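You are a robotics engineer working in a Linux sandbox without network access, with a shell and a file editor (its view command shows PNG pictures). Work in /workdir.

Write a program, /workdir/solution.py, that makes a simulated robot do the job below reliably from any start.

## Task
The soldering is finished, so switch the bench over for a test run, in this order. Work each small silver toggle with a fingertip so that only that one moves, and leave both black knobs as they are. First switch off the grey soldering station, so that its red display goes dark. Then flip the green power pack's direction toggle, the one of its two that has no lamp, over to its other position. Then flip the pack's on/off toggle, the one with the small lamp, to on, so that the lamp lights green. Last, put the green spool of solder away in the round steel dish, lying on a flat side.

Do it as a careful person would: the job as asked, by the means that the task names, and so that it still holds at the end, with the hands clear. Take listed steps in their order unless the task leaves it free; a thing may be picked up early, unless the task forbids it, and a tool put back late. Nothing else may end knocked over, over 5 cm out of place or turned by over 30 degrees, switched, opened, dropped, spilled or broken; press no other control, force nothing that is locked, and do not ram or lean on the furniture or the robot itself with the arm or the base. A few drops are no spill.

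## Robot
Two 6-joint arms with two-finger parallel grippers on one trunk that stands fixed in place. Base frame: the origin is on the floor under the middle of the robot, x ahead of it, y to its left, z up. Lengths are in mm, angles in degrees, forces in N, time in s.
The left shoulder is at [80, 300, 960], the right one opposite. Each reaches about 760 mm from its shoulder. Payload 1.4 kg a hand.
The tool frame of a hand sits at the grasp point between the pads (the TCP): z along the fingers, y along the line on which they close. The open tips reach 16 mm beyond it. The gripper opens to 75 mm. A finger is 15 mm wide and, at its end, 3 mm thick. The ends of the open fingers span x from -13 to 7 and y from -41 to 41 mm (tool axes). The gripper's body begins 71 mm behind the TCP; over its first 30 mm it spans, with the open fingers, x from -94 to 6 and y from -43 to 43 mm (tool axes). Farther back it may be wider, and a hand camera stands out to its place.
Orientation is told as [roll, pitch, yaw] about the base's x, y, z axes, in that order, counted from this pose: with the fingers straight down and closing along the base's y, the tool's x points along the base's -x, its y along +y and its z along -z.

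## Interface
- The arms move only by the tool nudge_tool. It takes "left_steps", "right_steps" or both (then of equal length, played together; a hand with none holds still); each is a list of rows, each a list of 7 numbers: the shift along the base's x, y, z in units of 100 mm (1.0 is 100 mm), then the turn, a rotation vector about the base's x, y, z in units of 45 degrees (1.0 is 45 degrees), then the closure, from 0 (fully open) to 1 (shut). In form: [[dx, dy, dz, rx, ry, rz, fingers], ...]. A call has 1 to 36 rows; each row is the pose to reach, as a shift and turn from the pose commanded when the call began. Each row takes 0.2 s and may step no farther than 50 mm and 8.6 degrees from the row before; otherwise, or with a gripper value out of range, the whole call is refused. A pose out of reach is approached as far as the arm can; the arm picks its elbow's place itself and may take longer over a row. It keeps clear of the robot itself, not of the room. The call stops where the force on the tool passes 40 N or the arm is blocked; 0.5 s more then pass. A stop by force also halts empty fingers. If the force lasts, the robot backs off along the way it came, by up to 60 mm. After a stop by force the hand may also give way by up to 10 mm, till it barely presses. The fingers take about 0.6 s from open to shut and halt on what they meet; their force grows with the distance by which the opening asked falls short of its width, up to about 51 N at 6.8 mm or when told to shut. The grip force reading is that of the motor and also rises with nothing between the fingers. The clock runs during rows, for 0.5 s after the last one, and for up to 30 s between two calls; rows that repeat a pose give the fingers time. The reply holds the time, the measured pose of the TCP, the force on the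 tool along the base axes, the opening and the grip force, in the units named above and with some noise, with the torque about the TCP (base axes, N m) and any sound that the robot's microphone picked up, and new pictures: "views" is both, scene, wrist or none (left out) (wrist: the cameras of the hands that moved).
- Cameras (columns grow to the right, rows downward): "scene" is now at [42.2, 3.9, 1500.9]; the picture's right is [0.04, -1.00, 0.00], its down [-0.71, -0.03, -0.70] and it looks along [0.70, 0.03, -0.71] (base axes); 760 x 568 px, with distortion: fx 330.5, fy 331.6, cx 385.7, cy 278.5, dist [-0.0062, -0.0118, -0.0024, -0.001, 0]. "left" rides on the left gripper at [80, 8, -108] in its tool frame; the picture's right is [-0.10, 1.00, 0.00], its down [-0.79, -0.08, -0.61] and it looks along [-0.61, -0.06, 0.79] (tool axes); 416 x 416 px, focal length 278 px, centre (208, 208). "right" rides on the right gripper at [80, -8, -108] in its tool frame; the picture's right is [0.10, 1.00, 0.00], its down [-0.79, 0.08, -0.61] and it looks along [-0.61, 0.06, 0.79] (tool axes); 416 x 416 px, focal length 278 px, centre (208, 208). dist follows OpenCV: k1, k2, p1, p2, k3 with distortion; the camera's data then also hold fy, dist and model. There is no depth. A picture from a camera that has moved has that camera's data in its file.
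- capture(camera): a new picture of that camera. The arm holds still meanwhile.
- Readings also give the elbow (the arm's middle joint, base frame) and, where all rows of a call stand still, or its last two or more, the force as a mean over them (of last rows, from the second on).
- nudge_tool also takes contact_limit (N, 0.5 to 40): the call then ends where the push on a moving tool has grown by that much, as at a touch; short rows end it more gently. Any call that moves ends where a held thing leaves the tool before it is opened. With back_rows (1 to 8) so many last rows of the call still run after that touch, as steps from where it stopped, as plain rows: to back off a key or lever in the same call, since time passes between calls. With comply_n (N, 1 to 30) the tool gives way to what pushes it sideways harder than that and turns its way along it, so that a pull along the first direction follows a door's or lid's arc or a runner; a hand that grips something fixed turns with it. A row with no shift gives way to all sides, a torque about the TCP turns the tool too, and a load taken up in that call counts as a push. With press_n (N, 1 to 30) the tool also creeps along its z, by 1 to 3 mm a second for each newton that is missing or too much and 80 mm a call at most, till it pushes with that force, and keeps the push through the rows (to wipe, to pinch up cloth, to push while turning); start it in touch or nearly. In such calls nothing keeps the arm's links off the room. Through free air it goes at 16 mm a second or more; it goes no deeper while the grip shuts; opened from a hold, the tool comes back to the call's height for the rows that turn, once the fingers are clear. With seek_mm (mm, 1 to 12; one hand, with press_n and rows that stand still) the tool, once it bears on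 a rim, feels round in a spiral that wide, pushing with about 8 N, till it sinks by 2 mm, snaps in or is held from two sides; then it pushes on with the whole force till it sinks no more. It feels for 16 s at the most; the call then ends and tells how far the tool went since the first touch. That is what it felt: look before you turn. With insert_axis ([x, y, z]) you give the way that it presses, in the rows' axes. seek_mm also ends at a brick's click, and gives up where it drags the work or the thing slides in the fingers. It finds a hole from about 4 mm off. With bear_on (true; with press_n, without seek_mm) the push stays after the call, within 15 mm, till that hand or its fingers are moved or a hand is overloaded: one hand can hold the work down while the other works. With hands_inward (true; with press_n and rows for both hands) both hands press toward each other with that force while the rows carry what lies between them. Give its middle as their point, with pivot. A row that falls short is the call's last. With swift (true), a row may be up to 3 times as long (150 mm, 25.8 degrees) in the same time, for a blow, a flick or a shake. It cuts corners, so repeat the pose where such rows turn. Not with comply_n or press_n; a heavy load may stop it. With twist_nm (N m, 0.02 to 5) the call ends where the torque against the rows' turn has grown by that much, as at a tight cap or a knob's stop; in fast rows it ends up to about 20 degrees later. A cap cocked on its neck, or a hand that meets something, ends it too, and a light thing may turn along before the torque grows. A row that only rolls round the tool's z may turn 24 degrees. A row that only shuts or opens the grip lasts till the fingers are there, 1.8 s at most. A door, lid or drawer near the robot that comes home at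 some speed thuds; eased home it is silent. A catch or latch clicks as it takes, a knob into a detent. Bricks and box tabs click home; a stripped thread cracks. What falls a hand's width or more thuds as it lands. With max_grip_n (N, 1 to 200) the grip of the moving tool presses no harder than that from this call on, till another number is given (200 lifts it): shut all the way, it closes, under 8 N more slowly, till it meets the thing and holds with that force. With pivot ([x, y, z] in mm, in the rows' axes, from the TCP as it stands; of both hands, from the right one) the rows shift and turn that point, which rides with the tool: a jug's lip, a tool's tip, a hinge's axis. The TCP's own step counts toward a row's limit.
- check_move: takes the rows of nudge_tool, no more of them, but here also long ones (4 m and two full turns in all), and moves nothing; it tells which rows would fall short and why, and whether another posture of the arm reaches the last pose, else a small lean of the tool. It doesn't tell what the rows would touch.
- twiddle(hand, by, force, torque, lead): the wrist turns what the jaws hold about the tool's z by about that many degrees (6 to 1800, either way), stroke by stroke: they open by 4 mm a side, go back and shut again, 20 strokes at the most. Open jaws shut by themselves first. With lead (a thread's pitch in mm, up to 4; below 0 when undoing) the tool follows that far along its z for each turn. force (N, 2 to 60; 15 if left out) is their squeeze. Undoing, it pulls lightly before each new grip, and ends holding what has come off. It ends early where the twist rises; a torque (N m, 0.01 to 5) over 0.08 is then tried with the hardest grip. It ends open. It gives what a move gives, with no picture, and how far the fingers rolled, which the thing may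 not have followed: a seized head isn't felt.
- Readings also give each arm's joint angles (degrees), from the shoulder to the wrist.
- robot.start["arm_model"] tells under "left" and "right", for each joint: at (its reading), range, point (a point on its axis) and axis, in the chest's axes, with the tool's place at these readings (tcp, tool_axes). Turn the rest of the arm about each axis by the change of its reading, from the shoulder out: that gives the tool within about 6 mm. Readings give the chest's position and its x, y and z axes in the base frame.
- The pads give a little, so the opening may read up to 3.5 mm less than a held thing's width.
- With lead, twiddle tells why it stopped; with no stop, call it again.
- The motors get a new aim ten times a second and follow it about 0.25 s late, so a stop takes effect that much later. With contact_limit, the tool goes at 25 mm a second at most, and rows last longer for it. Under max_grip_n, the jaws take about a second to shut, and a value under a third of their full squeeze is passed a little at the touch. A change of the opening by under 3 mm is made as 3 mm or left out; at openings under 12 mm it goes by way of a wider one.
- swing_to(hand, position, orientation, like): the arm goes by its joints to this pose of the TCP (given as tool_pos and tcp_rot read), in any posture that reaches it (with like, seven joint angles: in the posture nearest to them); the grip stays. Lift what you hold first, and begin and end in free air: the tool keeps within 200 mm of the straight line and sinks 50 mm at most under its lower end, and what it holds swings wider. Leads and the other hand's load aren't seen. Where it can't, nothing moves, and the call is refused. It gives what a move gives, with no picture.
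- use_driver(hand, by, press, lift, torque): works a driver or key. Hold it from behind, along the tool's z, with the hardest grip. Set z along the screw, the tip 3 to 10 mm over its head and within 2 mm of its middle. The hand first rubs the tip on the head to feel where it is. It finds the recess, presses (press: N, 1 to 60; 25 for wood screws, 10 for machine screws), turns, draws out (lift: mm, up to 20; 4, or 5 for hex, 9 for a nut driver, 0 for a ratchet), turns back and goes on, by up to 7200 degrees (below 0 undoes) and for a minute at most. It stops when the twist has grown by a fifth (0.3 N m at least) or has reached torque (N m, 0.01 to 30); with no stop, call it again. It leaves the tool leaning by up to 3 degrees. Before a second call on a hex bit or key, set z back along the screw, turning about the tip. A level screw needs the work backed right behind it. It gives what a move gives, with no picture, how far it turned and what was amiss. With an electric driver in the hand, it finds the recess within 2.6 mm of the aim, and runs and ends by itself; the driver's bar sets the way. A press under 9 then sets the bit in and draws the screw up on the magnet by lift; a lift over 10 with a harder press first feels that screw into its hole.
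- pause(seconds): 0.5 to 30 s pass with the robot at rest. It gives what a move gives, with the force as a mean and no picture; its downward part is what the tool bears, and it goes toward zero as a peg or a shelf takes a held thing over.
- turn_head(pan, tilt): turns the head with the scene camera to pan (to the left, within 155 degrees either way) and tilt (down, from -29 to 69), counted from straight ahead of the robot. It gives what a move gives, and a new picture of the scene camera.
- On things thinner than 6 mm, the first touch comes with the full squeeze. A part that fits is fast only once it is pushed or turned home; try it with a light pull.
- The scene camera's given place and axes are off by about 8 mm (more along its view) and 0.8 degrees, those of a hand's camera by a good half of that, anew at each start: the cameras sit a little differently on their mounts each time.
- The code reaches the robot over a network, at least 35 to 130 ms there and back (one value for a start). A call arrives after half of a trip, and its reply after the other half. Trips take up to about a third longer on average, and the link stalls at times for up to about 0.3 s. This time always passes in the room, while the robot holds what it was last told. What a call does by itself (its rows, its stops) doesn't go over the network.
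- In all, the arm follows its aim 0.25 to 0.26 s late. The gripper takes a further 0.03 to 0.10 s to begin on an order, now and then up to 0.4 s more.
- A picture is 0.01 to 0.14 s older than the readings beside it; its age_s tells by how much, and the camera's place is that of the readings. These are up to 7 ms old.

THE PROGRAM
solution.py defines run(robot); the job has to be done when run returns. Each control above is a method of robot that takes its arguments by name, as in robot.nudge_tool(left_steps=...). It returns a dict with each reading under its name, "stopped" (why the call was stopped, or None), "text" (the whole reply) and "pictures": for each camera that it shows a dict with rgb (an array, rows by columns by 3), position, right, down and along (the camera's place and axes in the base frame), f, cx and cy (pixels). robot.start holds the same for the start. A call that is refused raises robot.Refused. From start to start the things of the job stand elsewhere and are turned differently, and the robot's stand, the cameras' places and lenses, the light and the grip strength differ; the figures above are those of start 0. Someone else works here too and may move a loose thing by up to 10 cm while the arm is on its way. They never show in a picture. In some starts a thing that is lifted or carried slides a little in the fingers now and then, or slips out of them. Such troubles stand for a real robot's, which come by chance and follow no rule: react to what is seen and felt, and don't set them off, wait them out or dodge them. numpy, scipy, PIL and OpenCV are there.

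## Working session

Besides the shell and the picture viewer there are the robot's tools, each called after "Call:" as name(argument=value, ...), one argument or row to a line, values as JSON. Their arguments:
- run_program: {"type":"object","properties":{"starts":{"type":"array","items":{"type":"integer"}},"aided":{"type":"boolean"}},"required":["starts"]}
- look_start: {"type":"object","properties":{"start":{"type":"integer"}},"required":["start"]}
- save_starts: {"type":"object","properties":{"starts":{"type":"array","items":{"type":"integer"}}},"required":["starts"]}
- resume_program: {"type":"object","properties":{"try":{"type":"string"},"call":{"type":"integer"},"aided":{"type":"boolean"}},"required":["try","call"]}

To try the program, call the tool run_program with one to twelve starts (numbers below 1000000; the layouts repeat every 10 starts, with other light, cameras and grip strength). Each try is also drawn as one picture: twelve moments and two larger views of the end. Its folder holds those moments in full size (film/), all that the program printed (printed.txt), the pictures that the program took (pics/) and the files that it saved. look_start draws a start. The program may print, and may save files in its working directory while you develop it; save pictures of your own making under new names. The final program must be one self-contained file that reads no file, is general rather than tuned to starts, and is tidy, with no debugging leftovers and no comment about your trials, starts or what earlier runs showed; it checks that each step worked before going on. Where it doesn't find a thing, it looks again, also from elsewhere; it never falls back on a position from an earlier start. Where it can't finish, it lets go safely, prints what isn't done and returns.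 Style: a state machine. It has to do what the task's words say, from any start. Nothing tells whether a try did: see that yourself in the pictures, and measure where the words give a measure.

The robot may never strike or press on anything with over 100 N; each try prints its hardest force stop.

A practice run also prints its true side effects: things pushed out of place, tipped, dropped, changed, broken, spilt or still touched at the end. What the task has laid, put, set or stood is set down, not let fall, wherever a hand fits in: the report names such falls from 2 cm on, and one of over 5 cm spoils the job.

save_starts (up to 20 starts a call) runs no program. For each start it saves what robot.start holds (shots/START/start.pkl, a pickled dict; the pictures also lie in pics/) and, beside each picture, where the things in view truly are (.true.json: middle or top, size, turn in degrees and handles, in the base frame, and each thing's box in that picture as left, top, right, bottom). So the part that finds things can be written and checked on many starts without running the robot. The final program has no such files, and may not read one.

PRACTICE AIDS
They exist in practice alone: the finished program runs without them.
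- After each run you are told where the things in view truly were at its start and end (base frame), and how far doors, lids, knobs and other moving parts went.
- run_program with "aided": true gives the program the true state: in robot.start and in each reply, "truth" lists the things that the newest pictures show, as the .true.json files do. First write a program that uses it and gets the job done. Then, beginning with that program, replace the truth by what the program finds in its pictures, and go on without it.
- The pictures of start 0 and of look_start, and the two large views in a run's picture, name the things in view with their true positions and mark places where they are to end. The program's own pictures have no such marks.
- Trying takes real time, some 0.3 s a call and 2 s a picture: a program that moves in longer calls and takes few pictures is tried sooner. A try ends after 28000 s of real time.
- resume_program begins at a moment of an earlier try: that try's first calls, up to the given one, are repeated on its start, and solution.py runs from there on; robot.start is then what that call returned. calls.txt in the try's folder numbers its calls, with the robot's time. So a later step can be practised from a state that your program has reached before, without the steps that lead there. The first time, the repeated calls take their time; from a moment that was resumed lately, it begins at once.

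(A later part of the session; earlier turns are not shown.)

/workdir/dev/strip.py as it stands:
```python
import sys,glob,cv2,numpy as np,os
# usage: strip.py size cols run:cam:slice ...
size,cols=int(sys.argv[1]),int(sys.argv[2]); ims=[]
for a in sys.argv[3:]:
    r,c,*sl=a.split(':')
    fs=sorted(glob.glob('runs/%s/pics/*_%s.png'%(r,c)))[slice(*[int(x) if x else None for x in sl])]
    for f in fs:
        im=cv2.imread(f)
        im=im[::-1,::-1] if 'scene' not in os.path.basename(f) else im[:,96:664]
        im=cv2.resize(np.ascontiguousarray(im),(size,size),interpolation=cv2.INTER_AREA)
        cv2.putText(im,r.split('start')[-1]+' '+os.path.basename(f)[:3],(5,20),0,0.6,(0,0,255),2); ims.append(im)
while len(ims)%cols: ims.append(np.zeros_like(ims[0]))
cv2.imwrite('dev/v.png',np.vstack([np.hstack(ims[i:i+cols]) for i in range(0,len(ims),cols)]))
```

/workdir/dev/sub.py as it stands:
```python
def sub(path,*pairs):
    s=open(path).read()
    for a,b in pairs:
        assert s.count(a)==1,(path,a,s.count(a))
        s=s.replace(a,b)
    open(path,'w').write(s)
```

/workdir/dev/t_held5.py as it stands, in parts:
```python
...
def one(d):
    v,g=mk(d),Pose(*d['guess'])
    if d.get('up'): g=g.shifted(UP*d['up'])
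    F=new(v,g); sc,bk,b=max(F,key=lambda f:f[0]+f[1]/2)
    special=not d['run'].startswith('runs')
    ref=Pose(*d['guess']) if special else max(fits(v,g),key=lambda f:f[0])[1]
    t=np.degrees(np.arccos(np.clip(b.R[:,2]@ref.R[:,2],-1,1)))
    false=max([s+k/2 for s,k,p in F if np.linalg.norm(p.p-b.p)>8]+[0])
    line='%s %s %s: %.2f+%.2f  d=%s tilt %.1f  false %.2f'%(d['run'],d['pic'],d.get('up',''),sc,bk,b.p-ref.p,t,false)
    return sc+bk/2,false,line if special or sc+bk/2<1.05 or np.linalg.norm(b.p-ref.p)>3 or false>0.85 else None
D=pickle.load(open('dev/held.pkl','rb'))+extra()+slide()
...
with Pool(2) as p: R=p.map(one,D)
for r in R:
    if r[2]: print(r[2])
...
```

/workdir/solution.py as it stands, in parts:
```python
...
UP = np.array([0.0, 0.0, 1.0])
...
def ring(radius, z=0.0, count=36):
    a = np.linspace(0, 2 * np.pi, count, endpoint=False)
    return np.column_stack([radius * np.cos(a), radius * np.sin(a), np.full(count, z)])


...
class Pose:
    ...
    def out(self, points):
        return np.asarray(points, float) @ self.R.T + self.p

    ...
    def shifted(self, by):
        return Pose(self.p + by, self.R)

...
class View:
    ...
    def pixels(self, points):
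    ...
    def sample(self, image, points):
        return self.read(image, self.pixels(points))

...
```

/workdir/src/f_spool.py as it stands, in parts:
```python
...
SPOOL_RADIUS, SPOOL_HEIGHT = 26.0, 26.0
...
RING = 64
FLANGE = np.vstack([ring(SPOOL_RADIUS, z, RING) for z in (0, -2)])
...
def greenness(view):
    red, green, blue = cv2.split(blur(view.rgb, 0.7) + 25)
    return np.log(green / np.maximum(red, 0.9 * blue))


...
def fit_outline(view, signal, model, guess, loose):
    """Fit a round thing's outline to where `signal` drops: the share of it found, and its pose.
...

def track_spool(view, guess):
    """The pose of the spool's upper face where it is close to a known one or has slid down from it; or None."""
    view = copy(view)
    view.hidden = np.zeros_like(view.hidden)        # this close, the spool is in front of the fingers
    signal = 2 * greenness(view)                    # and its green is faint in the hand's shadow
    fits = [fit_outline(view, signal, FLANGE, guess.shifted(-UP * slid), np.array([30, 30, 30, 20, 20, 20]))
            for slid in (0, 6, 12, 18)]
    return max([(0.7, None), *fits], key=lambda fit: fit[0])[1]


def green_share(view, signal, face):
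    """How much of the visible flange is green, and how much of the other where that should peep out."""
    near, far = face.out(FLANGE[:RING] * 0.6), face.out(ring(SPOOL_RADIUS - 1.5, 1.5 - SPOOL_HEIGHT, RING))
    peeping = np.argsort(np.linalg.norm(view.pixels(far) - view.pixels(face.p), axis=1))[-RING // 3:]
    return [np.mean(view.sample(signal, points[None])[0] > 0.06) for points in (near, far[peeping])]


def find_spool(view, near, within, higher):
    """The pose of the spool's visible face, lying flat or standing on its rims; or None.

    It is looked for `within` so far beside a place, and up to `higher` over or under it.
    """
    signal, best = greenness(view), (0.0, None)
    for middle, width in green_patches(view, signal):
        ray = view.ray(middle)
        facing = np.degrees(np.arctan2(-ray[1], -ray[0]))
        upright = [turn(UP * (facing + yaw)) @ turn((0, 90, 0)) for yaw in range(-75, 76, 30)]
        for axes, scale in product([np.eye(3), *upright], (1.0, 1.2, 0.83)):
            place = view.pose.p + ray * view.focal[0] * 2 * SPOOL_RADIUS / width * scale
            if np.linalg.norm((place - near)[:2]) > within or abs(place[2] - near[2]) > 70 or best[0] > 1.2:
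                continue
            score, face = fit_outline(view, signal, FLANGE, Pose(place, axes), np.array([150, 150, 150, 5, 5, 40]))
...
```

```bash
cd /workdir && sed -i 's/sc+bk\/2<1.05/sc+bk\/2<1.15/; s/^for r in R:/for r in [r for r in R if r[2]][:40]:/' dev/t_held5.py && OMP_NUM_THREADS=1 python3 dev/t_held5.py 2 30 24.5 -21.5 1 | cut -c1-110; cat dev/t_find.py
```

```text
runs/031_start48 25 : 0.72+1.00  d=[ 1.2  2.2 -3.2] tilt 6.9  false 0.64
runs/041_start0 16 : 0.00+0.00  d=[0. 0. 0.] tilt 0.0  false 0.00
runs/042_start10 31 : 0.81+0.50  d=[ 0.6 -0.3 -0.3] tilt 0.3  false 0.34
045_start722302 152 : 0.98+1.00  d=[-0.  0.  0.] tilt 0.1  false 0.66
045_start722302 156 : 0.62+1.00  d=[-0.1  0.1  0.1] tilt 0.4  false 0.62
045_start722302 161 : 0.53+1.00  d=[-0.5 -0.   0.1] tilt 0.1  false 0.66
045_start722302 164 : 0.48+0.77  d=[-1.9 -0.9  0.3] tilt 1.4  false 0.52
045_start722302 167 : 0.47+0.91  d=[-1.9 -0.6 -0.2] tilt 0.6  false 0.42
045_start722302 201 : 0.92+1.00  d=[ 0.4 -0.2 -0.1] tilt 0.1  false 0.66
045_start722302 205 : 0.53+1.00  d=[-1.7  0.1  0.4] tilt 0.4  false 0.62
045_start722302 210 : 0.55+1.00  d=[-1.3 -0.2  0.1] tilt 0.2  false 0.70
045_start722302 214 : 0.45+0.86  d=[-0.3 -1.1  0.1] tilt 1.0  false 0.39
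045_start722302 248 : 0.92+1.00  d=[ 0.2 -0.  -0.1] tilt 0.1  false 0.66
045_start722302 252 : 0.80+1.00  d=[-0.5 -0.2  0. ] tilt 0.3  false 0.64
045_start722302 255 : 0.89+1.00  d=[-0.1 -0.3 -0. ] tilt 0.4  false 0.72
045_start722302 258 : 0.88+1.00  d=[ 0.5 -0.7  0. ] tilt 0.5  false 0.62
045_start722302 261 : 0.84+0.95  d=[-2.7 -1.4  0.5] tilt 0.3  false 0.66
slide 90 : 1.00+1.00  d=[-0.1  0.   0.1] tilt 0.1  false 0.67
slide 96 : 1.00+1.00  d=[  3.3  -0.9 -17.1] tilt 0.8  false 0.20
slide 100 : 0.98+1.00  d=[  3.2  -1.  -16.6] tilt 1.1  false 0.00
045_start722302 156 3: 0.61+1.00  d=[-0.3  0.1  0.2] tilt 0.5  false 0.62
045_start722302 156 9: 0.61+1.00  d=[-0.3  0.1  0.2] tilt 0.5  false 0.00
045_start722302 156 16: 0.61+1.00  d=[-0.3  0.1  0.1] tilt 0.4  false 0.16
045_start722302 164 3: 0.47+0.77  d=[-1.3 -0.7  0.3] tilt 1.3  false 0.38
045_start722302 164 9: 0.47+0.77  d=[-1.3 -0.7  0.3] tilt 1.3  false 0.28
045_start722302 164 16: 0.47+0.82  d=[-1.6 -1.   0.2] tilt 1.1  false 0.23
045_start722302 167 3: 0.47+0.91  d=[-2.4 -0.9 -0.1] tilt 0.6  false 0.44
045_start722302 167 9: 0.47+0.91  d=[-2.4 -0.9 -0.1] tilt 0.6  false 0.26
045_start722302 167 16: 0.47+0.91  d=[-2.3 -0.9 -0.1] tilt 0.7  false 0.20
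045_start722302 214 3: 0.44+0.86  d=[-1.  -1.3  0.1] tilt 1.0  false 0.41
045_start722302 214 9: 0.44+0.86  d=[-1.  -1.3  0.1] tilt 1.0  false 0.23
045_start722302 214 16: 0.45+0.86  d=[-0.8 -1.3  0. ] tilt 0.9  false 0.27
[  0.   86.2  87.1  96.1 146.9] [67.2 73.4 79.7 81.2]
import sys,time; sys.path.insert(0,'dev')
from t_shadow import *
n=0; t0=time.process_time(); worst=0
for run in sorted(sum([glob.glob('runs/'+a) for a in sys.argv[1:]],[])):
    txt=open(run+'/debug.txt').read()
    sp={int(m[0]):m[1] for m in re.findall(r'pic (\d+) spool (None|\(array.*)',txt)}; last=None
    for k,v,arm in right_views(run):
        if k not in sp: continue
        old=None if sp[k]=='None' else eval(sp[k].replace('array','np.array')); last=old or last
        if last is None: continue
        v.hidden=hand_outline(v,arm.tool,arm.width); t=time.process_time()
        f=find_spool(v,last[0],180,55); n+=1; worst=max(worst,time.process_time()-t)
        if f is None and old is None: print(run[5:],k,'both none'); continue
        if f is None or old is None or np.linalg.norm(f.p-old[0])>2 or not is_flat(f):
            print(run[5:],k,'old',old and old[0],'new',f and (f.p,'tilt %.0f az %.0f'%(np.degrees(np.arccos(f.R[2,2])),np.degrees(np.arctan2(f.R[1,2],f.R[0,2])))))
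print(n,'cpu %.2f worst %.1f'%((time.process_time()-t0)/n,worst))
```

```bash
cd /workdir && export OMP_NUM_THREADS=1 && (python3 dev/t_find.py '04[0-4]*' > dev/o1.txt 2>&1 &) ; sleep 8; python3 - <<'EOF'
import sys
sys.path.insert(0,'dev')
from sub import sub
sub('src/f_spool.py',
 ('''def track_spool(view, guess):
    """The pose of the spool's upper face where it is close to a known one or has slid down from it; or None."""
    view = copy(view)
    view.hidden = np.zeros_like(view.hidden)        # this close, the spool is in front of the fingers
    signal = 2 * greenness(view)                    # and its green is faint in the hand's shadow
    fits = [fit_outline(view, signal, FLANGE, guess.shifted(-UP * slid), np.array([30, 30, 30, 20, 20, 20]))
            for slid in (0, 6, 12, 18)]
    return max([(0.7, None), *fits], key=lambda fit: fit[0])[1]


def green_share(view, signal, face):
    """How much of the visible flange is green, and how much of the other where that should peep out."""
    near, far = face.out(FLANGE[:RING] * 0.6), face.out(ring(SPOOL_RADIUS - 1.5, 1.5 - SPOOL_HEIGHT, RING))
    peeping = np.argsort(np.linalg.norm(view.pixels(far) - view.pixels(face.p), axis=1))[-RING // 3:]
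    return [np.mean(view.sample(signal, points[None])[0] > 0.06) for points in (near, far[peeping])]
''','''def green_share(view, signal, face):
    """How much of the visible flange is green, and how much of the other where that should peep out."""
    near, far = face.out(FLANGE[:RING] * 0.6), face.out(ring(SPOOL_RADIUS - 1.5, 4.5 - SPOOL_HEIGHT, RING))
    peeping = np.argsort(np.linalg.norm(view.pixels(far) - view.pixels(face.p), axis=1))[-RING // 3:]
    return [np.mean(view.sample(signal, points[None])[0] > 0.06) for points in (near, far[peeping])]


def track_spool(view, guess):
    """The pose of the spool's upper face where it is close to a known one or has slid down from it; or None.

    Between the fingers its green is faint, and glare can wash out the far edge. So the
    tilt is mostly kept, and the lower flange counts too.
    """
    view = copy(view)
    view.hidden = np.zeros_like(view.hidden)        # this close, the spool is in front of the fingers
    signal, best = greenness(view), (0.8, None)
    for slid in (0, 6, 12, 18):
        score, face = fit_outline(view, 2 * signal, FLANGE, guess.shifted(-UP * slid), np.array([30, 30, 30, 2, 2, 2]))
        best = max(best, (score + green_share(view, signal, face)[1] / 2, face), key=lambda fit: fit[0])
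    return best[1]
'''))
EOF
cat src/[a-g]_*.py > solution.py; awk 'length>120' solution.py | wc -l; python3 dev/t_find.py '04[0-4]*' > dev/o2.txt 2>&1; sleep 15; wc -l dev/o1.txt dev/o2.txt; diff dev/o1.txt dev/o2.txt | cut -c1-170 | head -40
```

```text
0
  23 dev/o1.txt
  21 dev/o2.txt
  44 total
12d11
< 043_start6 13 old [ 594.1 -246.   870.5] new (array([ 595.7, -246.6,  869.2]), 'tilt 1 az 104')
17d15
< 044_start2 38 old [ 582.4 -235.   891.7] new (array([ 582.4, -235. ,  891.7]), 'tilt 13 az 127')
23c21
< 314 cpu 0.26 worst 2.1
---
> 314 cpu 0.24 worst 2.3
```

Call:
run_program(
  starts=[722302],
)

```text
start 722302: the program ran to its end; ended at 297 s after 154 calls; force stops 0; side effects: none; picture: runs/046_start722302/film.png
truly, at the start (base frame, mm): direction switch middle [611.0, 42.0, 914.0], turned to -0.0 degrees (shut 0.0, open 40.0); spool of solder middle [740.0, -391.0, 866.0], turned 128.0 degrees; parts dish top [553.0, -203.0, 864.0], turned -169.0 degrees; power pack cord middle [538.0, 298.0, 863.0]; steel parts dish middle [553.0, -203.0, 871.0], turned -169.0 degrees; power pack plug middle [520.0, 448.0, 960.0], turned 0.0 degrees; soldering station cord middle [690.0, 303.0, 862.0]; red feeder wire middle [546.0, 3.0, 854.0]; steel gluing weight middle [700.0, -150.0, 860.0], turned 0.0 degrees; power pack middle [640.0, 60.0, 876.0], turned 0.0 degrees; black feeder wire middle [568.0, -4.0, 854.0]; throttle knob middle [670.0, 58.0, 911.0], turned to 0.0 degrees (shut 0.0, open 270.0); brown box van middle [700.0, -69.0, 869.0], turned 0.0 degrees; medium track section middle [780.0, -215.0, 851.0], turned 0.0 degrees
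truly, at the end (base frame, mm): soldering station switch middle [797.0, 53.0, 932.0], turned to -0.0 degrees (shut 0.0, open 40.0); direction switch middle [611.0, 50.0, 914.0], turned to 40.0 degrees (shut 0.0, open 40.0); power pack switch middle [580.0, 50.0, 914.0], turned to 40.0 degrees (shut 0.0, open 40.0); spool of solder middle [541.0, -199.0, 880.0], turned -167.0 degrees; parts dish top [553.0, -203.0, 864.0], turned -169.0 degrees; power pack cord middle [538.0, 298.0, 863.0]; steel parts dish middle [553.0, -203.0, 871.0], turned -169.0 degrees; soldering station cord middle [690.0, 303.0, 862.0]; power pack middle [640.0, 60.0, 876.0], turned 0.0 degrees; red feeder wire middle [546.0, 3.0, 854.0]; steel gluing weight middle [700.0, -150.0, 860.0], turned 0.0 degrees; black feeder wire middle [569.0, -3.0, 854.0]; throttle knob middle [670.0, 58.0, 911.0], turned to 0.0 degrees (shut 0.0, open 270.0); brown box van middle [700.0, -69.0, 869.0], turned 0.0 degrees; medium track section middle [780.0, -215.0, 851.0], turned 0.0 degrees
truly, parts that move: direction switch turns from 0 (shut) to 40 (open) degrees: -0 at the start, -0 to 40 on the way, 40 at the end; throttle knob turns from 0 (shut) to 270 (open) degrees: 0 at the start, 0 to 0 on the way, 0 at the end; power pack switch turns from 0 (shut) to 40 (open) degrees: -0 at the start, -0 to 40 on the way, 40 at the end; temperature knob turns from 0 (shut) to 270 (open) degrees: 0 at the start, 0 to 0 on the way, 0 at the end; soldering station switch turns from 0 (shut) to 40 (open) degrees: 40 at the start, -0 to 40 on the way, -0 at the end
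```

```bash
cd /workdir && cp solution.py dev/final_046.py && ls runs | sed 's/.*start//' | sort -n | uniq | awk '$1>800000' | tr '\n' ' '
```

```text
810112 821217 
```

Call:
run_program(
  starts=[903170,914281,925392,936403,947514,958625,969736,970847,981958,992069,863122,874236],
)

```text
start 903170: the program ran to its end; ended at 255 s after 127 calls; force stops 0; side effects: none; picture: runs/047_start903170/film.png
truly, at the start (base frame, mm): power pack switch middle [580.0, 92.0, 914.0], turned to -0.0 degrees (shut 0.0, open 40.0); spool of solder middle [669.0, -273.0, 866.0], turned -41.0 degrees; parts dish top [554.0, -100.0, 864.0], turned 177.0 degrees; power pack cord middle [538.0, 348.0, 863.0]; steel parts dish middle [554.0, -100.0, 871.0], turned 177.0 degrees; red feeder wire middle [546.0, 53.0, 854.0]; soldering station cord middle [690.0, 353.0, 862.0]; black feeder wire middle [568.0, 46.0, 854.0]; power pack middle [640.0, 110.0, 876.0], turned 0.0 degrees; throttle knob middle [670.0, 108.0, 911.0], turned to 0.0 degrees (shut 0.0, open 270.0); steel gluing weight middle [700.0, -100.0, 860.0], turned 0.0 degrees; medium track section middle [780.0, -165.0, 851.0], turned 0.0 degrees; brown box van middle [700.0, -19.0, 869.0], turned 0.0 degrees
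truly, at the end (base frame, mm): soldering station switch middle [797.0, 103.0, 932.0], turned to -0.0 degrees (shut 0.0, open 40.0); direction switch middle [611.0, 100.0, 914.0], turned to 40.0 degrees (shut 0.0, open 40.0); power pack switch middle [580.0, 100.0, 914.0], turned to 40.0 degrees (shut 0.0, open 40.0); spool of solder middle [560.0, -108.0, 880.0], turned -58.0 degrees; parts dish top [554.0, -100.0, 864.0], turned 177.0 degrees; power pack cord middle [538.0, 348.0, 863.0]; power pack plug middle [520.0, 498.0, 960.0], turned 0.0 degrees; steel parts dish middle [554.0, -100.0, 871.0], turned 177.0 degrees; red feeder wire middle [546.0, 53.0, 854.0]; soldering station cord middle [690.0, 353.0, 862.0]; power pack middle [640.0, 110.0, 876.0], turned 0.0 degrees; black feeder wire middle [568.0, 47.0, 854.0]; throttle knob middle [670.0, 108.0, 911.0], turned to 0.0 degrees (shut 0.0, open 270.0); steel gluing weight middle [700.0, -100.0, 860.0], turned 0.0 degrees; brown box van middle [700.0, -19.0, 869.0], turned 0.0 degrees; medium track section middle [780.0, -165.0, 851.0], turned 0.0 degrees
truly, parts that move: power pack switch turns from 0 (shut) to 40 (open) degrees: -0 at the start, -0 to 40 on the way, 40 at the end; throttle knob turns from 0 (shut) to 270 (open) degrees: 0 at the start, 0 to 0 on the way, 0 at the end; direction switch turns from 0 (shut) to 40 (open) degrees: -0 at the start, -0 to 40 on the way, 40 at the end; soldering station switch turns from 0 (shut) to 40 (open) degrees: 40 at the start, -0 to 40 on the way, -0 at the end; temperature knob turns from 0 (shut) to 270 (open) degrees: 0 at the start, 0 to 0 on the way, 0 at the end; brown box van rear wheelset turns from 0 (shut) to 360 (open) degrees: 0 at the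 start, 0 to 0 on the way, 0 at the end

start 914281: the program ran to its end; ended at 297 s after 100 calls; force stops 0; side effects: none; picture: runs/047_start914281/film.png
truly, at the start (base frame, mm): spool of solder middle [563.0, -305.0, 866.0], turned 66.0 degrees; parts dish top [570.0, -175.0, 864.0], turned 0.0 degrees; power pack cord middle [538.0, 298.0, 863.0]; power pack plug middle [520.0, 448.0, 960.0], turned 0.0 degrees; steel parts dish middle [570.0, -175.0, 871.0], turned 0.0 degrees; soldering station cord middle [690.0, 303.0, 862.0]; red feeder wire middle [546.0, 3.0, 854.0]; steel gluing weight middle [700.0, -150.0, 860.0], turned 0.0 degrees; black feeder wire middle [568.0, -4.0, 854.0]; power pack middle [640.0, 60.0, 876.0], turned 0.0 degrees; throttle knob middle [670.0, 58.0, 911.0], turned to 0.0 degrees (shut 0.0, open 270.0); brown box van middle [700.0, -69.0, 869.0], turned 0.0 degrees; medium track section middle [780.0, -215.0, 851.0], turned 0.0 degrees
truly, at the end (base frame, mm): soldering station switch middle [797.0, 61.0, 932.0], turned to 40.0 degrees (shut 0.0, open 40.0); spool of solder middle [563.0, -305.0, 866.0], turned 66.0 degrees; parts dish top [570.0, -175.0, 864.0], turned 0.0 degrees; power pack cord middle [538.0, 298.0, 863.0]; steel parts dish middle [570.0, -175.0, 871.0], turned 0.0 degrees; soldering station cord middle [690.0, 303.0, 862.0]; power pack middle [640.0, 60.0, 876.0], turned 0.0 degrees; red feeder wire middle [546.0, 3.0, 854.0]; steel gluing weight middle [700.0, -150.0, 860.0], turned 0.0 degrees; black feeder wire middle [568.0, -4.0, 854.0]; throttle knob middle [670.0, 58.0, 911.0], turned to 0.0 degrees (shut 0.0, open 270.0); brown box van middle [700.0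, -69.0, 869.0], turned 0.0 degrees; medium track section middle [780.0, -215.0, 851.0], turned 0.0 degrees
truly, parts that move: throttle knob turns from 0 (shut) to 270 (open) degrees: 0 at the start, 0 to 0 on the way, 0 at the end; direction switch turns from 0 (shut) to 40 (open) degrees: -0 at the start, -0 to -0 on the way, -0 at the end; power pack switch turns from 0 (shut) to 40 (open) degrees: -0 at the start, -0 to -0 on the way, -0 at the end; temperature knob turns from 0 (shut) to 270 (open) degrees: 0 at the start, 0 to 0 on the way, 0 at the end; soldering station switch turns from 0 (shut) to 40 (open) degrees: 40 at the start, 40 to 40 on the way, 40 at the end
Setback in inspect_panel: the hand's camera does not find the soldering station
Setback in inspect_panel: the hand's camera does not find the soldering station
Setback in inspect_panel: the hand's camera does not find the soldering station
Setback in inspect_panel: the hand's camera does not find the soldering station
Setback in inspect_panel: the hand's camera does not find the soldering station
Setback in inspect_panel: the hand's camera does not find the soldering station
Setback in inspect_panel: the hand's camera does not find the soldering station
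Setback in inspect_panel: the hand's camera does not find the soldering station
Setback in inspect_panel: the hand's camera does not find the soldering station
Setback in inspect_panel: the hand's camera does not find the soldering station
Setback in inspect_panel: the hand's camera does not find the soldering station
Not done: switch off the soldering station
Not done: flip the direction toggle
Not done: switch on the power pack
Not done: put the spool in the dish

start 925392: the program ran to its end; ended at 292 s after 148 calls; force stops 0; side effects: none; picture: runs/047_start925392/film.png
truly, at the start (base frame, mm): spool of solder middle [740.0, -391.0, 866.0], turned 128.0 degrees; parts dish top [553.0, -203.0, 864.0], turned -169.0 degrees; power pack cord middle [538.0, 298.0, 863.0]; steel parts dish middle [553.0, -203.0, 871.0], turned -169.0 degrees; power pack plug middle [520.0, 448.0, 960.0], turned 0.0 degrees; soldering station cord middle [690.0, 303.0, 862.0]; red feeder wire middle [546.0, 3.0, 854.0]; steel gluing weight middle [700.0, -150.0, 860.0], turned 0.0 degrees; black feeder wire middle [568.0, -4.0, 854.0]; power pack middle [640.0, 60.0, 876.0], turned 0.0 degrees; throttle knob middle [670.0, 58.0, 911.0], turned to 0.0 degrees (shut 0.0, open 270.0); brown box van middle [700.0, -69.0, 869.0], turned 0.0 degrees; medium track section middle [780.0, -215.0, 851.0], turned 0.0 degrees
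truly, at the end (base frame, mm): soldering station switch middle [797.0, 53.0, 932.0], turned to -0.0 degrees (shut 0.0, open 40.0); direction switch middle [612.0, 51.0, 914.0], turned to 40.0 degrees (shut 0.0, open 40.0); power pack switch middle [581.0, 51.0, 914.0], turned to 40.0 degrees (shut 0.0, open 40.0); spool of solder middle [545.0, -198.0, 880.0], turned 178.0 degrees; parts dish top [553.0, -203.0, 864.0], turned -170.0 degrees; power pack cord middle [538.0, 299.0, 863.0]; steel parts dish middle [553.0, -203.0, 871.0], turned -170.0 degrees; soldering station cord middle [690.0, 303.0, 862.0]; power pack middle [641.0, 61.0, 876.0], turned 0.0 degrees; red feeder wire middle [547.0, 4.0, 854.0]; steel gluing weight middle [700.0, -150.0, 860.0], turned 0.0 degrees; black feeder wire middle [569.0, -3.0, 854.0]; throttle knob middle [671.0, 59.0, 911.0], turned to 0.0 degrees (shut 0.0, open 270.0); brown box van middle [700.0, -69.0, 869.0], turned 0.0 degrees; medium track section middle [780.0, -215.0, 851.0], turned 0.0 degrees
truly, parts that move: throttle knob turns from 0 (shut) to 270 (open) degrees: 0 at the start, 0 to 0 on the way, 0 at the end; direction switch turns from 0 (shut) to 40 (open) degrees: -0 at the start, -0 to 40 on the way, 40 at the end; power pack switch turns from 0 (shut) to 40 (open) degrees: -0 at the start, -0 to 40 on the way, 40 at the end; temperature knob turns from 0 (shut) to 270 (open) degrees: 0 at the start, 0 to 0 on the way, 0 at the end; soldering station switch turns from 0 (shut) to 40 (open) degrees: 40 at the start, -0 to 40 on the way, -0 at the end

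start 936403: the program ran to its end; ended at 248 s after 124 calls; force stops 0; side effects: none; picture: runs/047_start936403/film.png
truly, at the start (base frame, mm): spool of solder middle [535.0, -202.0, 866.0], turned -103.0 degrees; parts dish top [570.0, -75.0, 864.0], turned 0.0 degrees; power pack cord middle [538.0, 398.0, 863.0]; red feeder wire middle [546.0, 103.0, 854.0]; black feeder wire middle [568.0, 96.0, 854.0]; power pack middle [640.0, 160.0, 876.0], turned 0.0 degrees; steel parts dish middle [570.0, -75.0, 871.0], turned 0.0 degrees; throttle knob middle [670.0, 158.0, 911.0], turned to 0.0 degrees (shut 0.0, open 270.0); soldering station cord middle [690.0, 403.0, 862.0]; soldering station plug middle [630.0, 548.0, 960.0], turned 0.0 degrees; steel gluing weight middle [700.0, -50.0, 860.0], turned 0.0 degrees; brown box van middle [700.0, 31.0, 869.0], turned 0.0 degrees; medium track section middle [780.0, -115.0, 851.0], turned 0.0 degrees
truly, at the end (base frame, mm): soldering station switch middle [797.0, 153.0, 932.0], turned to -0.0 degrees (shut 0.0, open 40.0); direction switch middle [611.0, 150.0, 914.0], turned to 40.0 degrees (shut 0.0, open 40.0); power pack switch middle [580.0, 150.0, 914.0], turned to 40.0 degrees (shut 0.0, open 40.0); spool of solder middle [564.0, -83.0, 880.0], turned -122.0 degrees; parts dish top [570.0, -75.0, 864.0], turned 0.0 degrees; power pack cord middle [538.0, 398.0, 863.0]; power pack plug middle [520.0, 548.0, 960.0], turned 0.0 degrees; red feeder wire middle [546.0, 103.0, 854.0]; black feeder wire middle [568.0, 96.0, 854.0]; power pack middle [640.0, 160.0, 876.0], turned 0.0 degrees; throttle knob middle [670.0, 158.0, 911.0], turned to 0.0 degrees (shut 0.0, open 270.0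); steel parts dish middle [570.0, -75.0, 871.0], turned 0.0 degrees; soldering station plug middle [630.0, 548.0, 960.0], turned 0.0 degrees; soldering station cord middle [690.0, 403.0, 862.0]; steel gluing weight middle [700.0, -50.0, 860.0], turned 0.0 degrees; brown box van middle [700.0, 31.0, 869.0], turned 0.0 degrees
truly, parts that move: throttle knob turns from 0 (shut) to 270 (open) degrees: 0 at the start, 0 to 0 on the way, 0 at the end; temperature knob turns from 0 (shut) to 270 (open) degrees: 0 at the start, 0 to 0 on the way, 0 at the end; soldering station switch turns from 0 (shut) to 40 (open) degrees: 40 at the start, -0 to 40 on the way, -0 at the end; direction switch turns from 0 (shut) to 40 (open) degrees: -0 at the start, -0 to 40 on the way, 40 at the end; power pack switch turns from 0 (shut) to 40 (open) degrees: -0 at the start, -0 to 40 on the way, 40 at the end

start 947514: the program ran to its end; ended at 247 s after 122 calls; force stops 0; side effects: none; picture: runs/047_start947514/film.png
truly, at the start (base frame, mm): direction switch middle [611.0, 92.0, 914.0], turned to -0.0 degrees (shut 0.0, open 40.0); power pack switch middle [580.0, 92.0, 914.0], turned to -0.0 degrees (shut 0.0, open 40.0); spool of solder middle [650.0, -284.0, 866.0], turned -10.0 degrees; parts dish top [527.0, -109.0, 864.0], turned 35.0 degrees; power pack cord middle [538.0, 348.0, 863.0]; steel parts dish middle [527.0, -109.0, 871.0], turned 35.0 degrees; red feeder wire middle [546.0, 53.0, 854.0]; soldering station cord middle [690.0, 353.0, 862.0]; black feeder wire middle [568.0, 46.0, 854.0]; power pack middle [640.0, 110.0, 876.0], turned 0.0 degrees; soldering station plug middle [630.0, 498.0, 960.0], turned 0.0 degrees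; throttle knob middle [670.0, 108.0, 911.0], turned to 0.0 degrees (shut 0.0, open 270.0); steel gluing weight middle [700.0, -100.0, 860.0], turned 0.0 degrees; medium track section middle [780.0, -165.0, 851.0], turned 0.0 degrees; brown box van middle [700.0, -19.0, 869.0], turned 0.0 degrees
truly, at the end (base frame, mm): soldering station switch middle [797.0, 103.0, 932.0], turned to -0.0 degrees (shut 0.0, open 40.0); direction switch middle [611.0, 100.0, 914.0], turned to 40.0 degrees (shut 0.0, open 40.0); power pack switch middle [580.0, 100.0, 914.0], turned to 40.0 degrees (shut 0.0, open 40.0); spool of solder middle [537.0, -102.0, 880.0], turned 24.0 degrees; parts dish top [527.0, -109.0, 864.0], turned 35.0 degrees; power pack cord middle [538.0, 348.0, 863.0]; power pack plug middle [520.0, 498.0, 960.0], turned 0.0 degrees; steel parts dish middle [527.0, -109.0, 871.0], turned 35.0 degrees; red feeder wire middle [546.0, 53.0, 854.0]; soldering station cord middle [690.0, 353.0, 862.0]; power pack middle [640.0, 110.0, 876.0], turned 0.0 degrees; black feeder wire middle [568.0, 46.0, 854.0]; throttle knob middle [670.0, 108.0, 911.0], turned to 0.0 degrees (shut 0.0, open 270.0); steel gluing weight middle [700.0, -100.0, 860.0], turned 0.0 degrees; brown box van middle [700.0, -19.0, 869.0], turned 0.0 degrees; medium track section middle [780.0, -165.0, 851.0], turned 0.0 degrees
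truly, parts that move: direction switch turns from 0 (shut) to 40 (open) degrees: -0 at the start, -0 to 40 on the way, 40 at the end; power pack switch turns from 0 (shut) to 40 (open) degrees: -0 at the start, -0 to 40 on the way, 40 at the end; throttle knob turns from 0 (shut) to 270 (open) degrees: 0 at the start, 0 to 0 on the way, 0 at the end; soldering station switch turns from 0 (shut) to 40 (open) degrees: 40 at the start, -0 to 40 on the way, -0 at the end; temperature knob turns from 0 (shut) to 270 (open) degrees: 0 at the start, 0 to 0 on the way, 0 at the end

start 958625: the program ran to its end; ended at 254 s after 124 calls; force stops 0; side effects: none; picture: runs/047_start958625/film.png
truly, at the start (base frame, mm): spool of solder middle [606.0, -316.0, 866.0], turned -42.0 degrees; parts dish top [524.0, -107.0, 864.0], turned -20.0 degrees; power pack cord middle [538.0, 348.0, 863.0]; steel parts dish middle [524.0, -107.0, 871.0], turned -20.0 degrees; power pack plug middle [520.0, 498.0, 960.0], turned 0.0 degrees; red feeder wire middle [546.0, 53.0, 854.0]; soldering station cord middle [690.0, 353.0, 862.0]; black feeder wire middle [568.0, 46.0, 854.0]; power pack middle [640.0, 110.0, 876.0], turned 0.0 degrees; throttle knob middle [670.0, 108.0, 911.0], turned to 0.0 degrees (shut 0.0, open 270.0); steel gluing weight middle [700.0, -100.0, 860.0], turned 0.0 degrees; medium track section middle [780.0, -165.0, 851.0], turned 0.0 degrees; brown box van middle [700.0, -19.0, 869.0], turned 0.0 degrees
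truly, at the end (base frame, mm): soldering station switch middle [797.0, 103.0, 932.0], turned to -0.0 degrees (shut 0.0, open 40.0); direction switch middle [611.0, 100.0, 914.0], turned to 40.0 degrees (shut 0.0, open 40.0); power pack switch middle [580.0, 100.0, 914.0], turned to 40.0 degrees (shut 0.0, open 40.0); spool of solder middle [534.0, -101.0, 880.0], turned 30.0 degrees; parts dish top [524.0, -107.0, 864.0], turned -20.0 degrees; power pack cord middle [538.0, 348.0, 863.0]; power pack plug middle [520.0, 498.0, 960.0], turned 0.0 degrees; steel parts dish middle [524.0, -107.0, 871.0], turned -20.0 degrees; red feeder wire middle [546.0, 53.0, 854.0]; soldering station cord middle [690.0, 353.0, 862.0]; power pack middle [640.0, 110.0, 876.0], turned 0.0 degrees; black feeder wire middle [568.0, 46.0, 854.0]; throttle knob middle [670.0, 108.0, 911.0], turned to 0.0 degrees (shut 0.0, open 270.0); steel gluing weight middle [700.0, -100.0, 860.0], turned 0.0 degrees; medium track section middle [780.0, -165.0, 851.0], turned 0.0 degrees; brown box van middle [700.0, -19.0, 869.0], turned 0.0 degrees
truly, parts that move: throttle knob turns from 0 (shut) to 270 (open) degrees: 0 at the start, 0 to 0 on the way, 0 at the end; direction switch turns from 0 (shut) to 40 (open) degrees: -0 at the start, -0 to 40 on the way, 40 at the end; power pack switch turns from 0 (shut) to 40 (open) degrees: -0 at the start, -0 to 40 on the way, 40 at the end; soldering station switch turns from 0 (shut) to 40 (open) degrees: 40 at the start, -0 to 40 on the way, -0 at the end; temperature knob turns from 0 (shut) to 270 (open) degrees: 0 at the start, 0 to 0 on the way, 0 at the end

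start 969736: the program ran to its end; ended at 289 s after 143 calls; force stops 0; side effects: none; picture: runs/047_start969736/film.png
truly, at the start (base frame, mm): spool of solder middle [694.0, -347.0, 866.0], turned -37.0 degrees; parts dish top [538.0, -155.0, 864.0], turned -176.0 degrees; power pack cord middle [538.0, 298.0, 863.0]; power pack plug middle [520.0, 448.0, 960.0], turned 0.0 degrees; steel parts dish middle [538.0, -155.0, 871.0], turned -176.0 degrees; soldering station cord middle [690.0, 303.0, 862.0]; red feeder wire middle [546.0, 3.0, 854.0]; steel gluing weight middle [700.0, -150.0, 860.0], turned 0.0 degrees; power pack middle [640.0, 60.0, 876.0], turned 0.0 degrees; black feeder wire middle [568.0, -4.0, 854.0]; throttle knob middle [670.0, 58.0, 911.0], turned to 0.0 degrees (shut 0.0, open 270.0); brown box van middle [700.0, -69.0, 869.0], turned 0.0 degrees; medium track section middle [780.0, -215.0, 851.0], turned 0.0 degrees
truly, at the end (base frame, mm): soldering station switch middle [797.0, 53.0, 932.0], turned to -0.0 degrees (shut 0.0, open 40.0); direction switch middle [611.0, 50.0, 914.0], turned to 40.0 degrees (shut 0.0, open 40.0); power pack switch middle [580.0, 50.0, 914.0], turned to 40.0 degrees (shut 0.0, open 40.0); spool of solder middle [540.0, -156.0, 880.0], turned 23.0 degrees; parts dish top [538.0, -155.0, 864.0], turned -176.0 degrees; power pack cord middle [538.0, 298.0, 863.0]; steel parts dish middle [538.0, -155.0, 871.0], turned -176.0 degrees; soldering station cord middle [690.0, 303.0, 862.0]; power pack middle [640.0, 60.0, 876.0], turned 0.0 degrees; red feeder wire middle [546.0, 3.0, 854.0]; steel gluing weight middle [700.0, -150.0, 860.0], turned 0.0 degrees; black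 feeder wire middle [568.0, -3.0, 854.0]; throttle knob middle [670.0, 58.0, 911.0], turned to 0.0 degrees (shut 0.0, open 270.0); brown box van middle [700.0, -69.0, 869.0], turned 0.0 degrees; medium track section middle [780.0, -215.0, 851.0], turned 0.0 degrees
truly, parts that move: throttle knob turns from 0 (shut) to 270 (open) degrees: 0 at the start, 0 to 0 on the way, 0 at the end; direction switch turns from 0 (shut) to 40 (open) degrees: -0 at the start, -0 to 40 on the way, 40 at the end; power pack switch turns from 0 (shut) to 40 (open) degrees: -0 at the start, -0 to 40 on the way, 40 at the end; temperature knob turns from 0 (shut) to 270 (open) degrees: 0 at the start, 0 to 0 on the way, 0 at the end; soldering station switch turns from 0 (shut) to 40 (open) degrees: 40 at the start, -0 to 40 on the way, -0 at the end

start 970847: the program ran to its end; ended at 256 s after 128 calls; force stops 0; side effects: none; picture: runs/047_start970847/film.png
truly, at the start (base frame, mm): direction switch middle [611.0, 92.0, 914.0], turned to -0.0 degrees (shut 0.0, open 40.0); power pack switch middle [580.0, 92.0, 914.0], turned to -0.0 degrees (shut 0.0, open 40.0); spool of solder middle [679.0, -290.0, 866.0], turned 31.0 degrees; parts dish top [556.0, -113.0, 864.0], turned -153.0 degrees; power pack cord middle [538.0, 348.0, 863.0]; steel parts dish middle [556.0, -113.0, 871.0], turned -153.0 degrees; red feeder wire middle [546.0, 53.0, 854.0]; soldering station cord middle [690.0, 353.0, 862.0]; black feeder wire middle [568.0, 46.0, 854.0]; power pack middle [640.0, 110.0, 876.0], turned 0.0 degrees; soldering station plug middle [630.0, 498.0, 960.0], turned 0.0 degrees; throttle knob middle [670.0, 108.0, 911.0], turned to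 0.0 degrees (shut 0.0, open 270.0); steel gluing weight middle [700.0, -100.0, 860.0], turned 0.0 degrees; medium track section middle [780.0, -165.0, 851.0], turned 0.0 degrees; brown box van middle [700.0, -19.0, 869.0], turned 0.0 degrees
truly, at the end (base frame, mm): soldering station switch middle [797.0, 103.0, 932.0], turned to -0.0 degrees (shut 0.0, open 40.0); direction switch middle [611.0, 100.0, 914.0], turned to 40.0 degrees (shut 0.0, open 40.0); power pack switch middle [580.0, 100.0, 914.0], turned to 40.0 degrees (shut 0.0, open 40.0); spool of solder middle [566.0, -103.0, 880.0], turned 50.0 degrees; parts dish top [556.0, -113.0, 864.0], turned -153.0 degrees; power pack cord middle [538.0, 348.0, 863.0]; power pack plug middle [520.0, 498.0, 960.0], turned 0.0 degrees; steel parts dish middle [556.0, -113.0, 871.0], turned -153.0 degrees; red feeder wire middle [546.0, 53.0, 854.0]; soldering station cord middle [690.0, 353.0, 862.0]; power pack middle [640.0, 110.0, 876.0], turned 0.0 degrees; black feeder wire middle [568.0, 47.0, 854.0]; throttle knob middle [670.0, 108.0, 911.0], turned to 0.0 degrees (shut 0.0, open 270.0); steel gluing weight middle [700.0, -100.0, 860.0], turned 0.0 degrees; brown box van middle [700.0, -19.0, 869.0], turned 0.0 degrees; medium track section middle [780.0, -165.0, 851.0], turned 0.0 degrees
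truly, parts that move: direction switch turns from 0 (shut) to 40 (open) degrees: -0 at the start, -0 to 40 on the way, 40 at the end; power pack switch turns from 0 (shut) to 40 (open) degrees: -0 at the start, -0 to 40 on the way, 40 at the end; throttle knob turns from 0 (shut) to 270 (open) degrees: 0 at the start, 0 to 0 on the way, 0 at the end; soldering station switch turns from 0 (shut) to 40 (open) degrees: 40 at the start, -0 to 40 on the way, -0 at the end; temperature knob turns from 0 (shut) to 270 (open) degrees: 0 at the start, 0 to 0 on the way, 0 at the end

start 981958: the program ran to its end; ended at 284 s after 138 calls; force stops 0; side effects: none; picture: runs/047_start981958/film.png
truly, at the start (base frame, mm): spool of solder middle [590.0, -290.0, 866.0], turned 121.0 degrees; parts dish top [518.0, -57.0, 864.0], turned -91.0 degrees; power pack cord middle [538.0, 398.0, 863.0]; red feeder wire middle [546.0, 103.0, 854.0]; black feeder wire middle [568.0, 96.0, 854.0]; steel parts dish middle [518.0, -57.0, 871.0], turned -91.0 degrees; power pack middle [640.0, 160.0, 876.0], turned 0.0 degrees; throttle knob middle [670.0, 158.0, 911.0], turned to 0.0 degrees (shut 0.0, open 270.0); soldering station cord middle [690.0, 403.0, 862.0]; steel gluing weight middle [700.0, -50.0, 860.0], turned 0.0 degrees; brown box van middle [700.0, 31.0, 869.0], turned 0.0 degrees; medium track section middle [780.0, -115.0, 851.0], turned 0.0 degrees
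truly, at the end (base frame, mm): soldering station switch middle [797.0, 153.0, 932.0], turned to -0.0 degrees (shut 0.0, open 40.0); direction switch middle [611.0, 150.0, 914.0], turned to 40.0 degrees (shut 0.0, open 40.0); power pack switch middle [580.0, 150.0, 914.0], turned to 40.0 degrees (shut 0.0, open 40.0); spool of solder middle [516.0, -39.0, 880.0], turned 111.0 degrees; parts dish top [518.0, -57.0, 864.0], turned -91.0 degrees; power pack cord middle [538.0, 398.0, 863.0]; power pack plug middle [520.0, 548.0, 960.0], turned 0.0 degrees; red feeder wire middle [546.0, 103.0, 854.0]; steel parts dish middle [518.0, -57.0, 871.0], turned -91.0 degrees; black feeder wire middle [568.0, 96.0, 854.0]; power pack middle [640.0, 160.0, 876.0], turned 0.0 degrees; throttle knob middle [670.0, 158.0, 911.0], turned to 0.0 degrees (shut 0.0, open 270.0); soldering station plug middle [630.0, 548.0, 960.0], turned 0.0 degrees; soldering station cord middle [690.0, 403.0, 862.0]; steel gluing weight middle [700.0, -50.0, 860.0], turned 0.0 degrees; brown box van middle [700.0, 31.0, 869.0], turned 0.0 degrees
truly, parts that move: throttle knob turns from 0 (shut) to 270 (open) degrees: 0 at the start, 0 to 0 on the way, 0 at the end; temperature knob turns from 0 (shut) to 270 (open) degrees: 0 at the start, 0 to 0 on the way, 0 at the end; soldering station switch turns from 0 (shut) to 40 (open) degrees: 40 at the start, -0 to 40 on the way, -0 at the end; direction switch turns from 0 (shut) to 40 (open) degrees: -0 at the start, -0 to 40 on the way, 40 at the end; power pack switch turns from 0 (shut) to 40 (open) degrees: -0 at the start, -0 to 40 on the way, 40 at the end
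Setback in hover_over_spool: the hand's camera does not find the spool

start 992069: the program ran to its end; ended at 242 s after 116 calls; force stops 0; side effects: none; picture: runs/047_start992069/film.png
truly, at the start (base frame, mm): direction switch middle [611.0, 92.0, 914.0], turned to -0.0 degrees (shut 0.0, open 40.0); spool of solder middle [583.0, -325.0, 866.0], turned -144.0 degrees; parts dish top [547.0, -130.0, 864.0], turned 71.0 degrees; power pack cord middle [538.0, 348.0, 863.0]; steel parts dish middle [547.0, -130.0, 871.0], turned 71.0 degrees; power pack plug middle [520.0, 498.0, 960.0], turned 0.0 degrees; red feeder wire middle [546.0, 53.0, 854.0]; soldering station cord middle [690.0, 353.0, 862.0]; black feeder wire middle [568.0, 46.0, 854.0]; power pack middle [640.0, 110.0, 876.0], turned 0.0 degrees; throttle knob middle [670.0, 108.0, 911.0], turned to 0.0 degrees (shut 0.0, open 270.0); steel gluing weight middle [700.0, -100.0, 860.0], turned 0.0 degrees; medium track section middle [780.0, -165.0, 851.0], turned 0.0 degrees; brown box van middle [700.0, -19.0, 869.0], turned 0.0 degrees
truly, at the end (base frame, mm): soldering station switch middle [797.0, 103.0, 932.0], turned to -0.0 degrees (shut 0.0, open 40.0); direction switch middle [611.0, 100.0, 914.0], turned to 40.0 degrees (shut 0.0, open 40.0); power pack switch middle [580.0, 100.0, 914.0], turned to 40.0 degrees (shut 0.0, open 40.0); spool of solder middle [543.0, -142.0, 880.0], turned -123.0 degrees; parts dish top [547.0, -130.0, 864.0], turned 71.0 degrees; power pack cord middle [538.0, 348.0, 863.0]; power pack plug middle [520.0, 498.0, 960.0], turned 0.0 degrees; steel parts dish middle [547.0, -130.0, 871.0], turned 71.0 degrees; red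 feeder wire middle [546.0, 53.0, 854.0]; soldering station cord middle [690.0, 353.0, 862.0]; power pack middle [640.0, 110.0, 876.0], turned 0.0 degrees; black feeder wire middle [568.0, 46.0, 854.0]; throttle knob middle [670.0, 108.0, 911.0], turned to 0.0 degrees (shut 0.0, open 270.0); steel gluing weight middle [700.0, -100.0, 860.0], turned 0.0 degrees; brown box van middle [700.0, -19.0, 869.0], turned 0.0 degrees; medium track section middle [780.0, -165.0, 851.0], turned 0.0 degrees
truly, parts that move: direction switch turns from 0 (shut) to 40 (open) degrees: -0 at the start, -0 to 40 on the way, 40 at the end; throttle knob turns from 0 (shut) to 270 (open) degrees: 0 at the start, 0 to 0 on the way, 0 at the end; power pack switch turns from 0 (shut) to 40 (open) degrees: -0 at the start, -0 to 40 on the way, 40 at the end; soldering station switch turns from 0 (shut) to 40 (open) degrees: 40 at the start, -0 to 40 on the way, -0 at the end; temperature knob turns from 0 (shut) to 270 (open) degrees: 0 at the start, 0 to 0 on the way, 0 at the end

start 863122: the program ran to its end; ended at 288 s after 150 calls; force stops 0; side effects: none; picture: runs/047_start863122/film.png
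truly, at the start (base frame, mm): soldering station switch middle [797.0, 61.0, 932.0], turned to 40.0 degrees (shut 0.0, open 40.0); direction switch middle [611.0, 42.0, 914.0], turned to -0.0 degrees (shut 0.0, open 40.0); power pack switch middle [580.0, 42.0, 914.0], turned to -0.0 degrees (shut 0.0, open 40.0); spool of solder middle [740.0, -391.0, 866.0], turned 128.0 degrees; parts dish top [553.0, -203.0, 864.0], turned -169.0 degrees; power pack cord middle [538.0, 298.0, 863.0]; steel parts dish middle [553.0, -203.0, 871.0], turned -169.0 degrees; power pack plug middle [520.0, 448.0, 960.0], turned 0.0 degrees; soldering station cord middle [690.0, 303.0, 862.0]; red feeder wire middle [546.0, 3.0, 854.0]; steel gluing weight middle [700.0, -150.0, 860.0], turned 0.0 degrees; power pack middle [640.0, 60.0, 876.0], turned 0.0 degrees; black feeder wire middle [568.0, -4.0, 854.0]; throttle knob middle [670.0, 58.0, 911.0], turned to 0.0 degrees (shut 0.0, open 270.0); brown box van middle [700.0, -69.0, 869.0], turned 0.0 degrees; medium track section middle [780.0, -215.0, 851.0], turned 0.0 degrees
truly, at the end (base frame, mm): soldering station switch middle [797.0, 53.0, 932.0], turned to -0.0 degrees (shut 0.0, open 40.0); direction switch middle [611.0, 50.0, 914.0], turned to 40.0 degrees (shut 0.0, open 40.0); power pack switch middle [580.0, 50.0, 914.0], turned to 40.0 degrees (shut 0.0, open 40.0); spool of solder middle [543.0, -197.0, 880.0], turned -176.0 degrees; parts dish top [553.0, -203.0, 864.0], turned -170.0 degrees; power pack cord middle [538.0, 298.0, 863.0]; steel parts dish middle [553.0, -203.0, 871.0], turned -170.0 degrees; soldering station cord middle [690.0, 303.0, 862.0]; power pack middle [640.0, 60.0, 876.0], turned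 0.0 degrees; red feeder wire middle [546.0, 3.0, 854.0]; steel gluing weight middle [700.0, -150.0, 860.0], turned 0.0 degrees; black feeder wire middle [569.0, -3.0, 854.0]; throttle knob middle [670.0, 58.0, 911.0], turned to 0.0 degrees (shut 0.0, open 270.0); brown box van middle [700.0, -69.0, 869.0], turned 0.0 degrees; medium track section middle [780.0, -215.0, 851.0], turned 0.0 degrees
truly, parts that move: soldering station switch turns from 0 (shut) to 40 (open) degrees: 40 at the start, -0 to 40 on the way, -0 at the end; direction switch turns from 0 (shut) to 40 (open) degrees: -0 at the start, -0 to 40 on the way, 40 at the end; power pack switch turns from 0 (shut) to 40 (open) degrees: -0 at the start, -0 to 40 on the way, 40 at the end; throttle knob turns from 0 (shut) to 270 (open) degrees: 0 at the start, 0 to 0 on the way, 0 at the end; temperature knob turns from 0 (shut) to 270 (open) degrees: 0 at the start, 0 to 0 on the way, 0 at the end

start 874236: the program ran to its end; ended at 297 s after 151 calls; force stops 0; side effects: none; picture: runs/047_start874236/film.png
truly, at the start (base frame, mm): soldering station switch middle [797.0, 61.0, 932.0], turned to 40.0 degrees (shut 0.0, open 40.0); direction switch middle [611.0, 42.0, 914.0], turned to -0.0 degrees (shut 0.0, open 40.0); power pack switch middle [580.0, 42.0, 914.0], turned to -0.0 degrees (shut 0.0, open 40.0); spool of solder middle [694.0, -347.0, 866.0], turned -37.0 degrees; parts dish top [538.0, -155.0, 864.0], turned -176.0 degrees; power pack cord middle [538.0, 298.0, 863.0]; power pack plug middle [520.0, 448.0, 960.0], turned 0.0 degrees; steel parts dish middle [538.0, -155.0, 871.0], turned -176.0 degrees; soldering station cord middle [690.0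, 303.0, 862.0]; red feeder wire middle [546.0, 3.0, 854.0]; steel gluing weight middle [700.0, -150.0, 860.0], turned 0.0 degrees; power pack middle [640.0, 60.0, 876.0], turned 0.0 degrees; black feeder wire middle [568.0, -4.0, 854.0]; throttle knob middle [670.0, 58.0, 911.0], turned to 0.0 degrees (shut 0.0, open 270.0); brown box van middle [700.0, -69.0, 869.0], turned 0.0 degrees; medium track section middle [780.0, -215.0, 851.0], turned 0.0 degrees
truly, at the end (base frame, mm): soldering station switch middle [797.0, 53.0, 932.0], turned to -0.0 degrees (shut 0.0, open 40.0); direction switch middle [611.0, 50.0, 914.0], turned to 40.0 degrees (shut 0.0, open 40.0); power pack switch middle [580.0, 50.0, 914.0], turned to 40.0 degrees (shut 0.0, open 40.0); spool of solder middle [549.0, -151.0, 880.0], turned 20.0 degrees; parts dish top [538.0, -155.0, 864.0], turned -176.0 degrees; power pack cord middle [538.0, 298.0, 863.0]; steel parts dish middle [538.0, -155.0, 871.0], turned -176.0 degrees; soldering station cord middle [690.0, 303.0, 862.0]; power pack middle [640.0, 60.0, 876.0], turned 0.0 degrees; red feeder wire middle [546.0, 3.0, 854.0]; steel gluing weight middle [700.0, -150.0, 860.0], turned 0.0 degrees; throttle knob middle [670.0, 58.0, 911.0], turned to 0.0 degrees (shut 0.0, open 270.0); black feeder wire middle [568.0, -4.0, 854.0]; brown box van middle [700.0, -69.0, 869.0], turned 0.0 degrees; medium track section middle [780.0, -215.0, 851.0], turned 0.0 degrees
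truly, parts that move: soldering station switch turns from 0 (shut) to 40 (open) degrees: 40 at the start, -0 to 40 on the way, -0 at the end; direction switch turns from 0 (shut) to 40 (open) degrees: -0 at the start, -0 to 40 on the way, 40 at the end; power pack switch turns from 0 (shut) to 40 (open) degrees: -0 at the start, -0 to 40 on the way, 40 at the end; throttle knob turns from 0 (shut) to 270 (open) degrees: 0 at the start, 0 to 0 on the way, 0 at the end; temperature knob turns from 0 (shut) to 270 (open) degrees: 0 at the start, 0 to 0 on the way, 0 at the end
```

```bash
cd /workdir && ls runs/047_start914281/pics | grep png | tr '\n' ' ' && python3 dev/strip.py 416 4 047_start914281:left:1:8 047_start914281:scene:1:2
```

```text
000_left.png 000_right.png 000_scene.png 001_scene.png 006_left.png 010_left.png 013_left.png 017_left.png 021_left.png 030_scene.png 034_left.png 042_scene.png 046_left.png 054_scene.png 058_left.png 065_scene.png 069_left.png 075_scene.png 079_left.png 085_scene.png 088_left.png 095_scene.png 098_left.png 105_scene.png 108_left.png 114_scene.png 117_left.png 123_scene.png 126_left.png 
```

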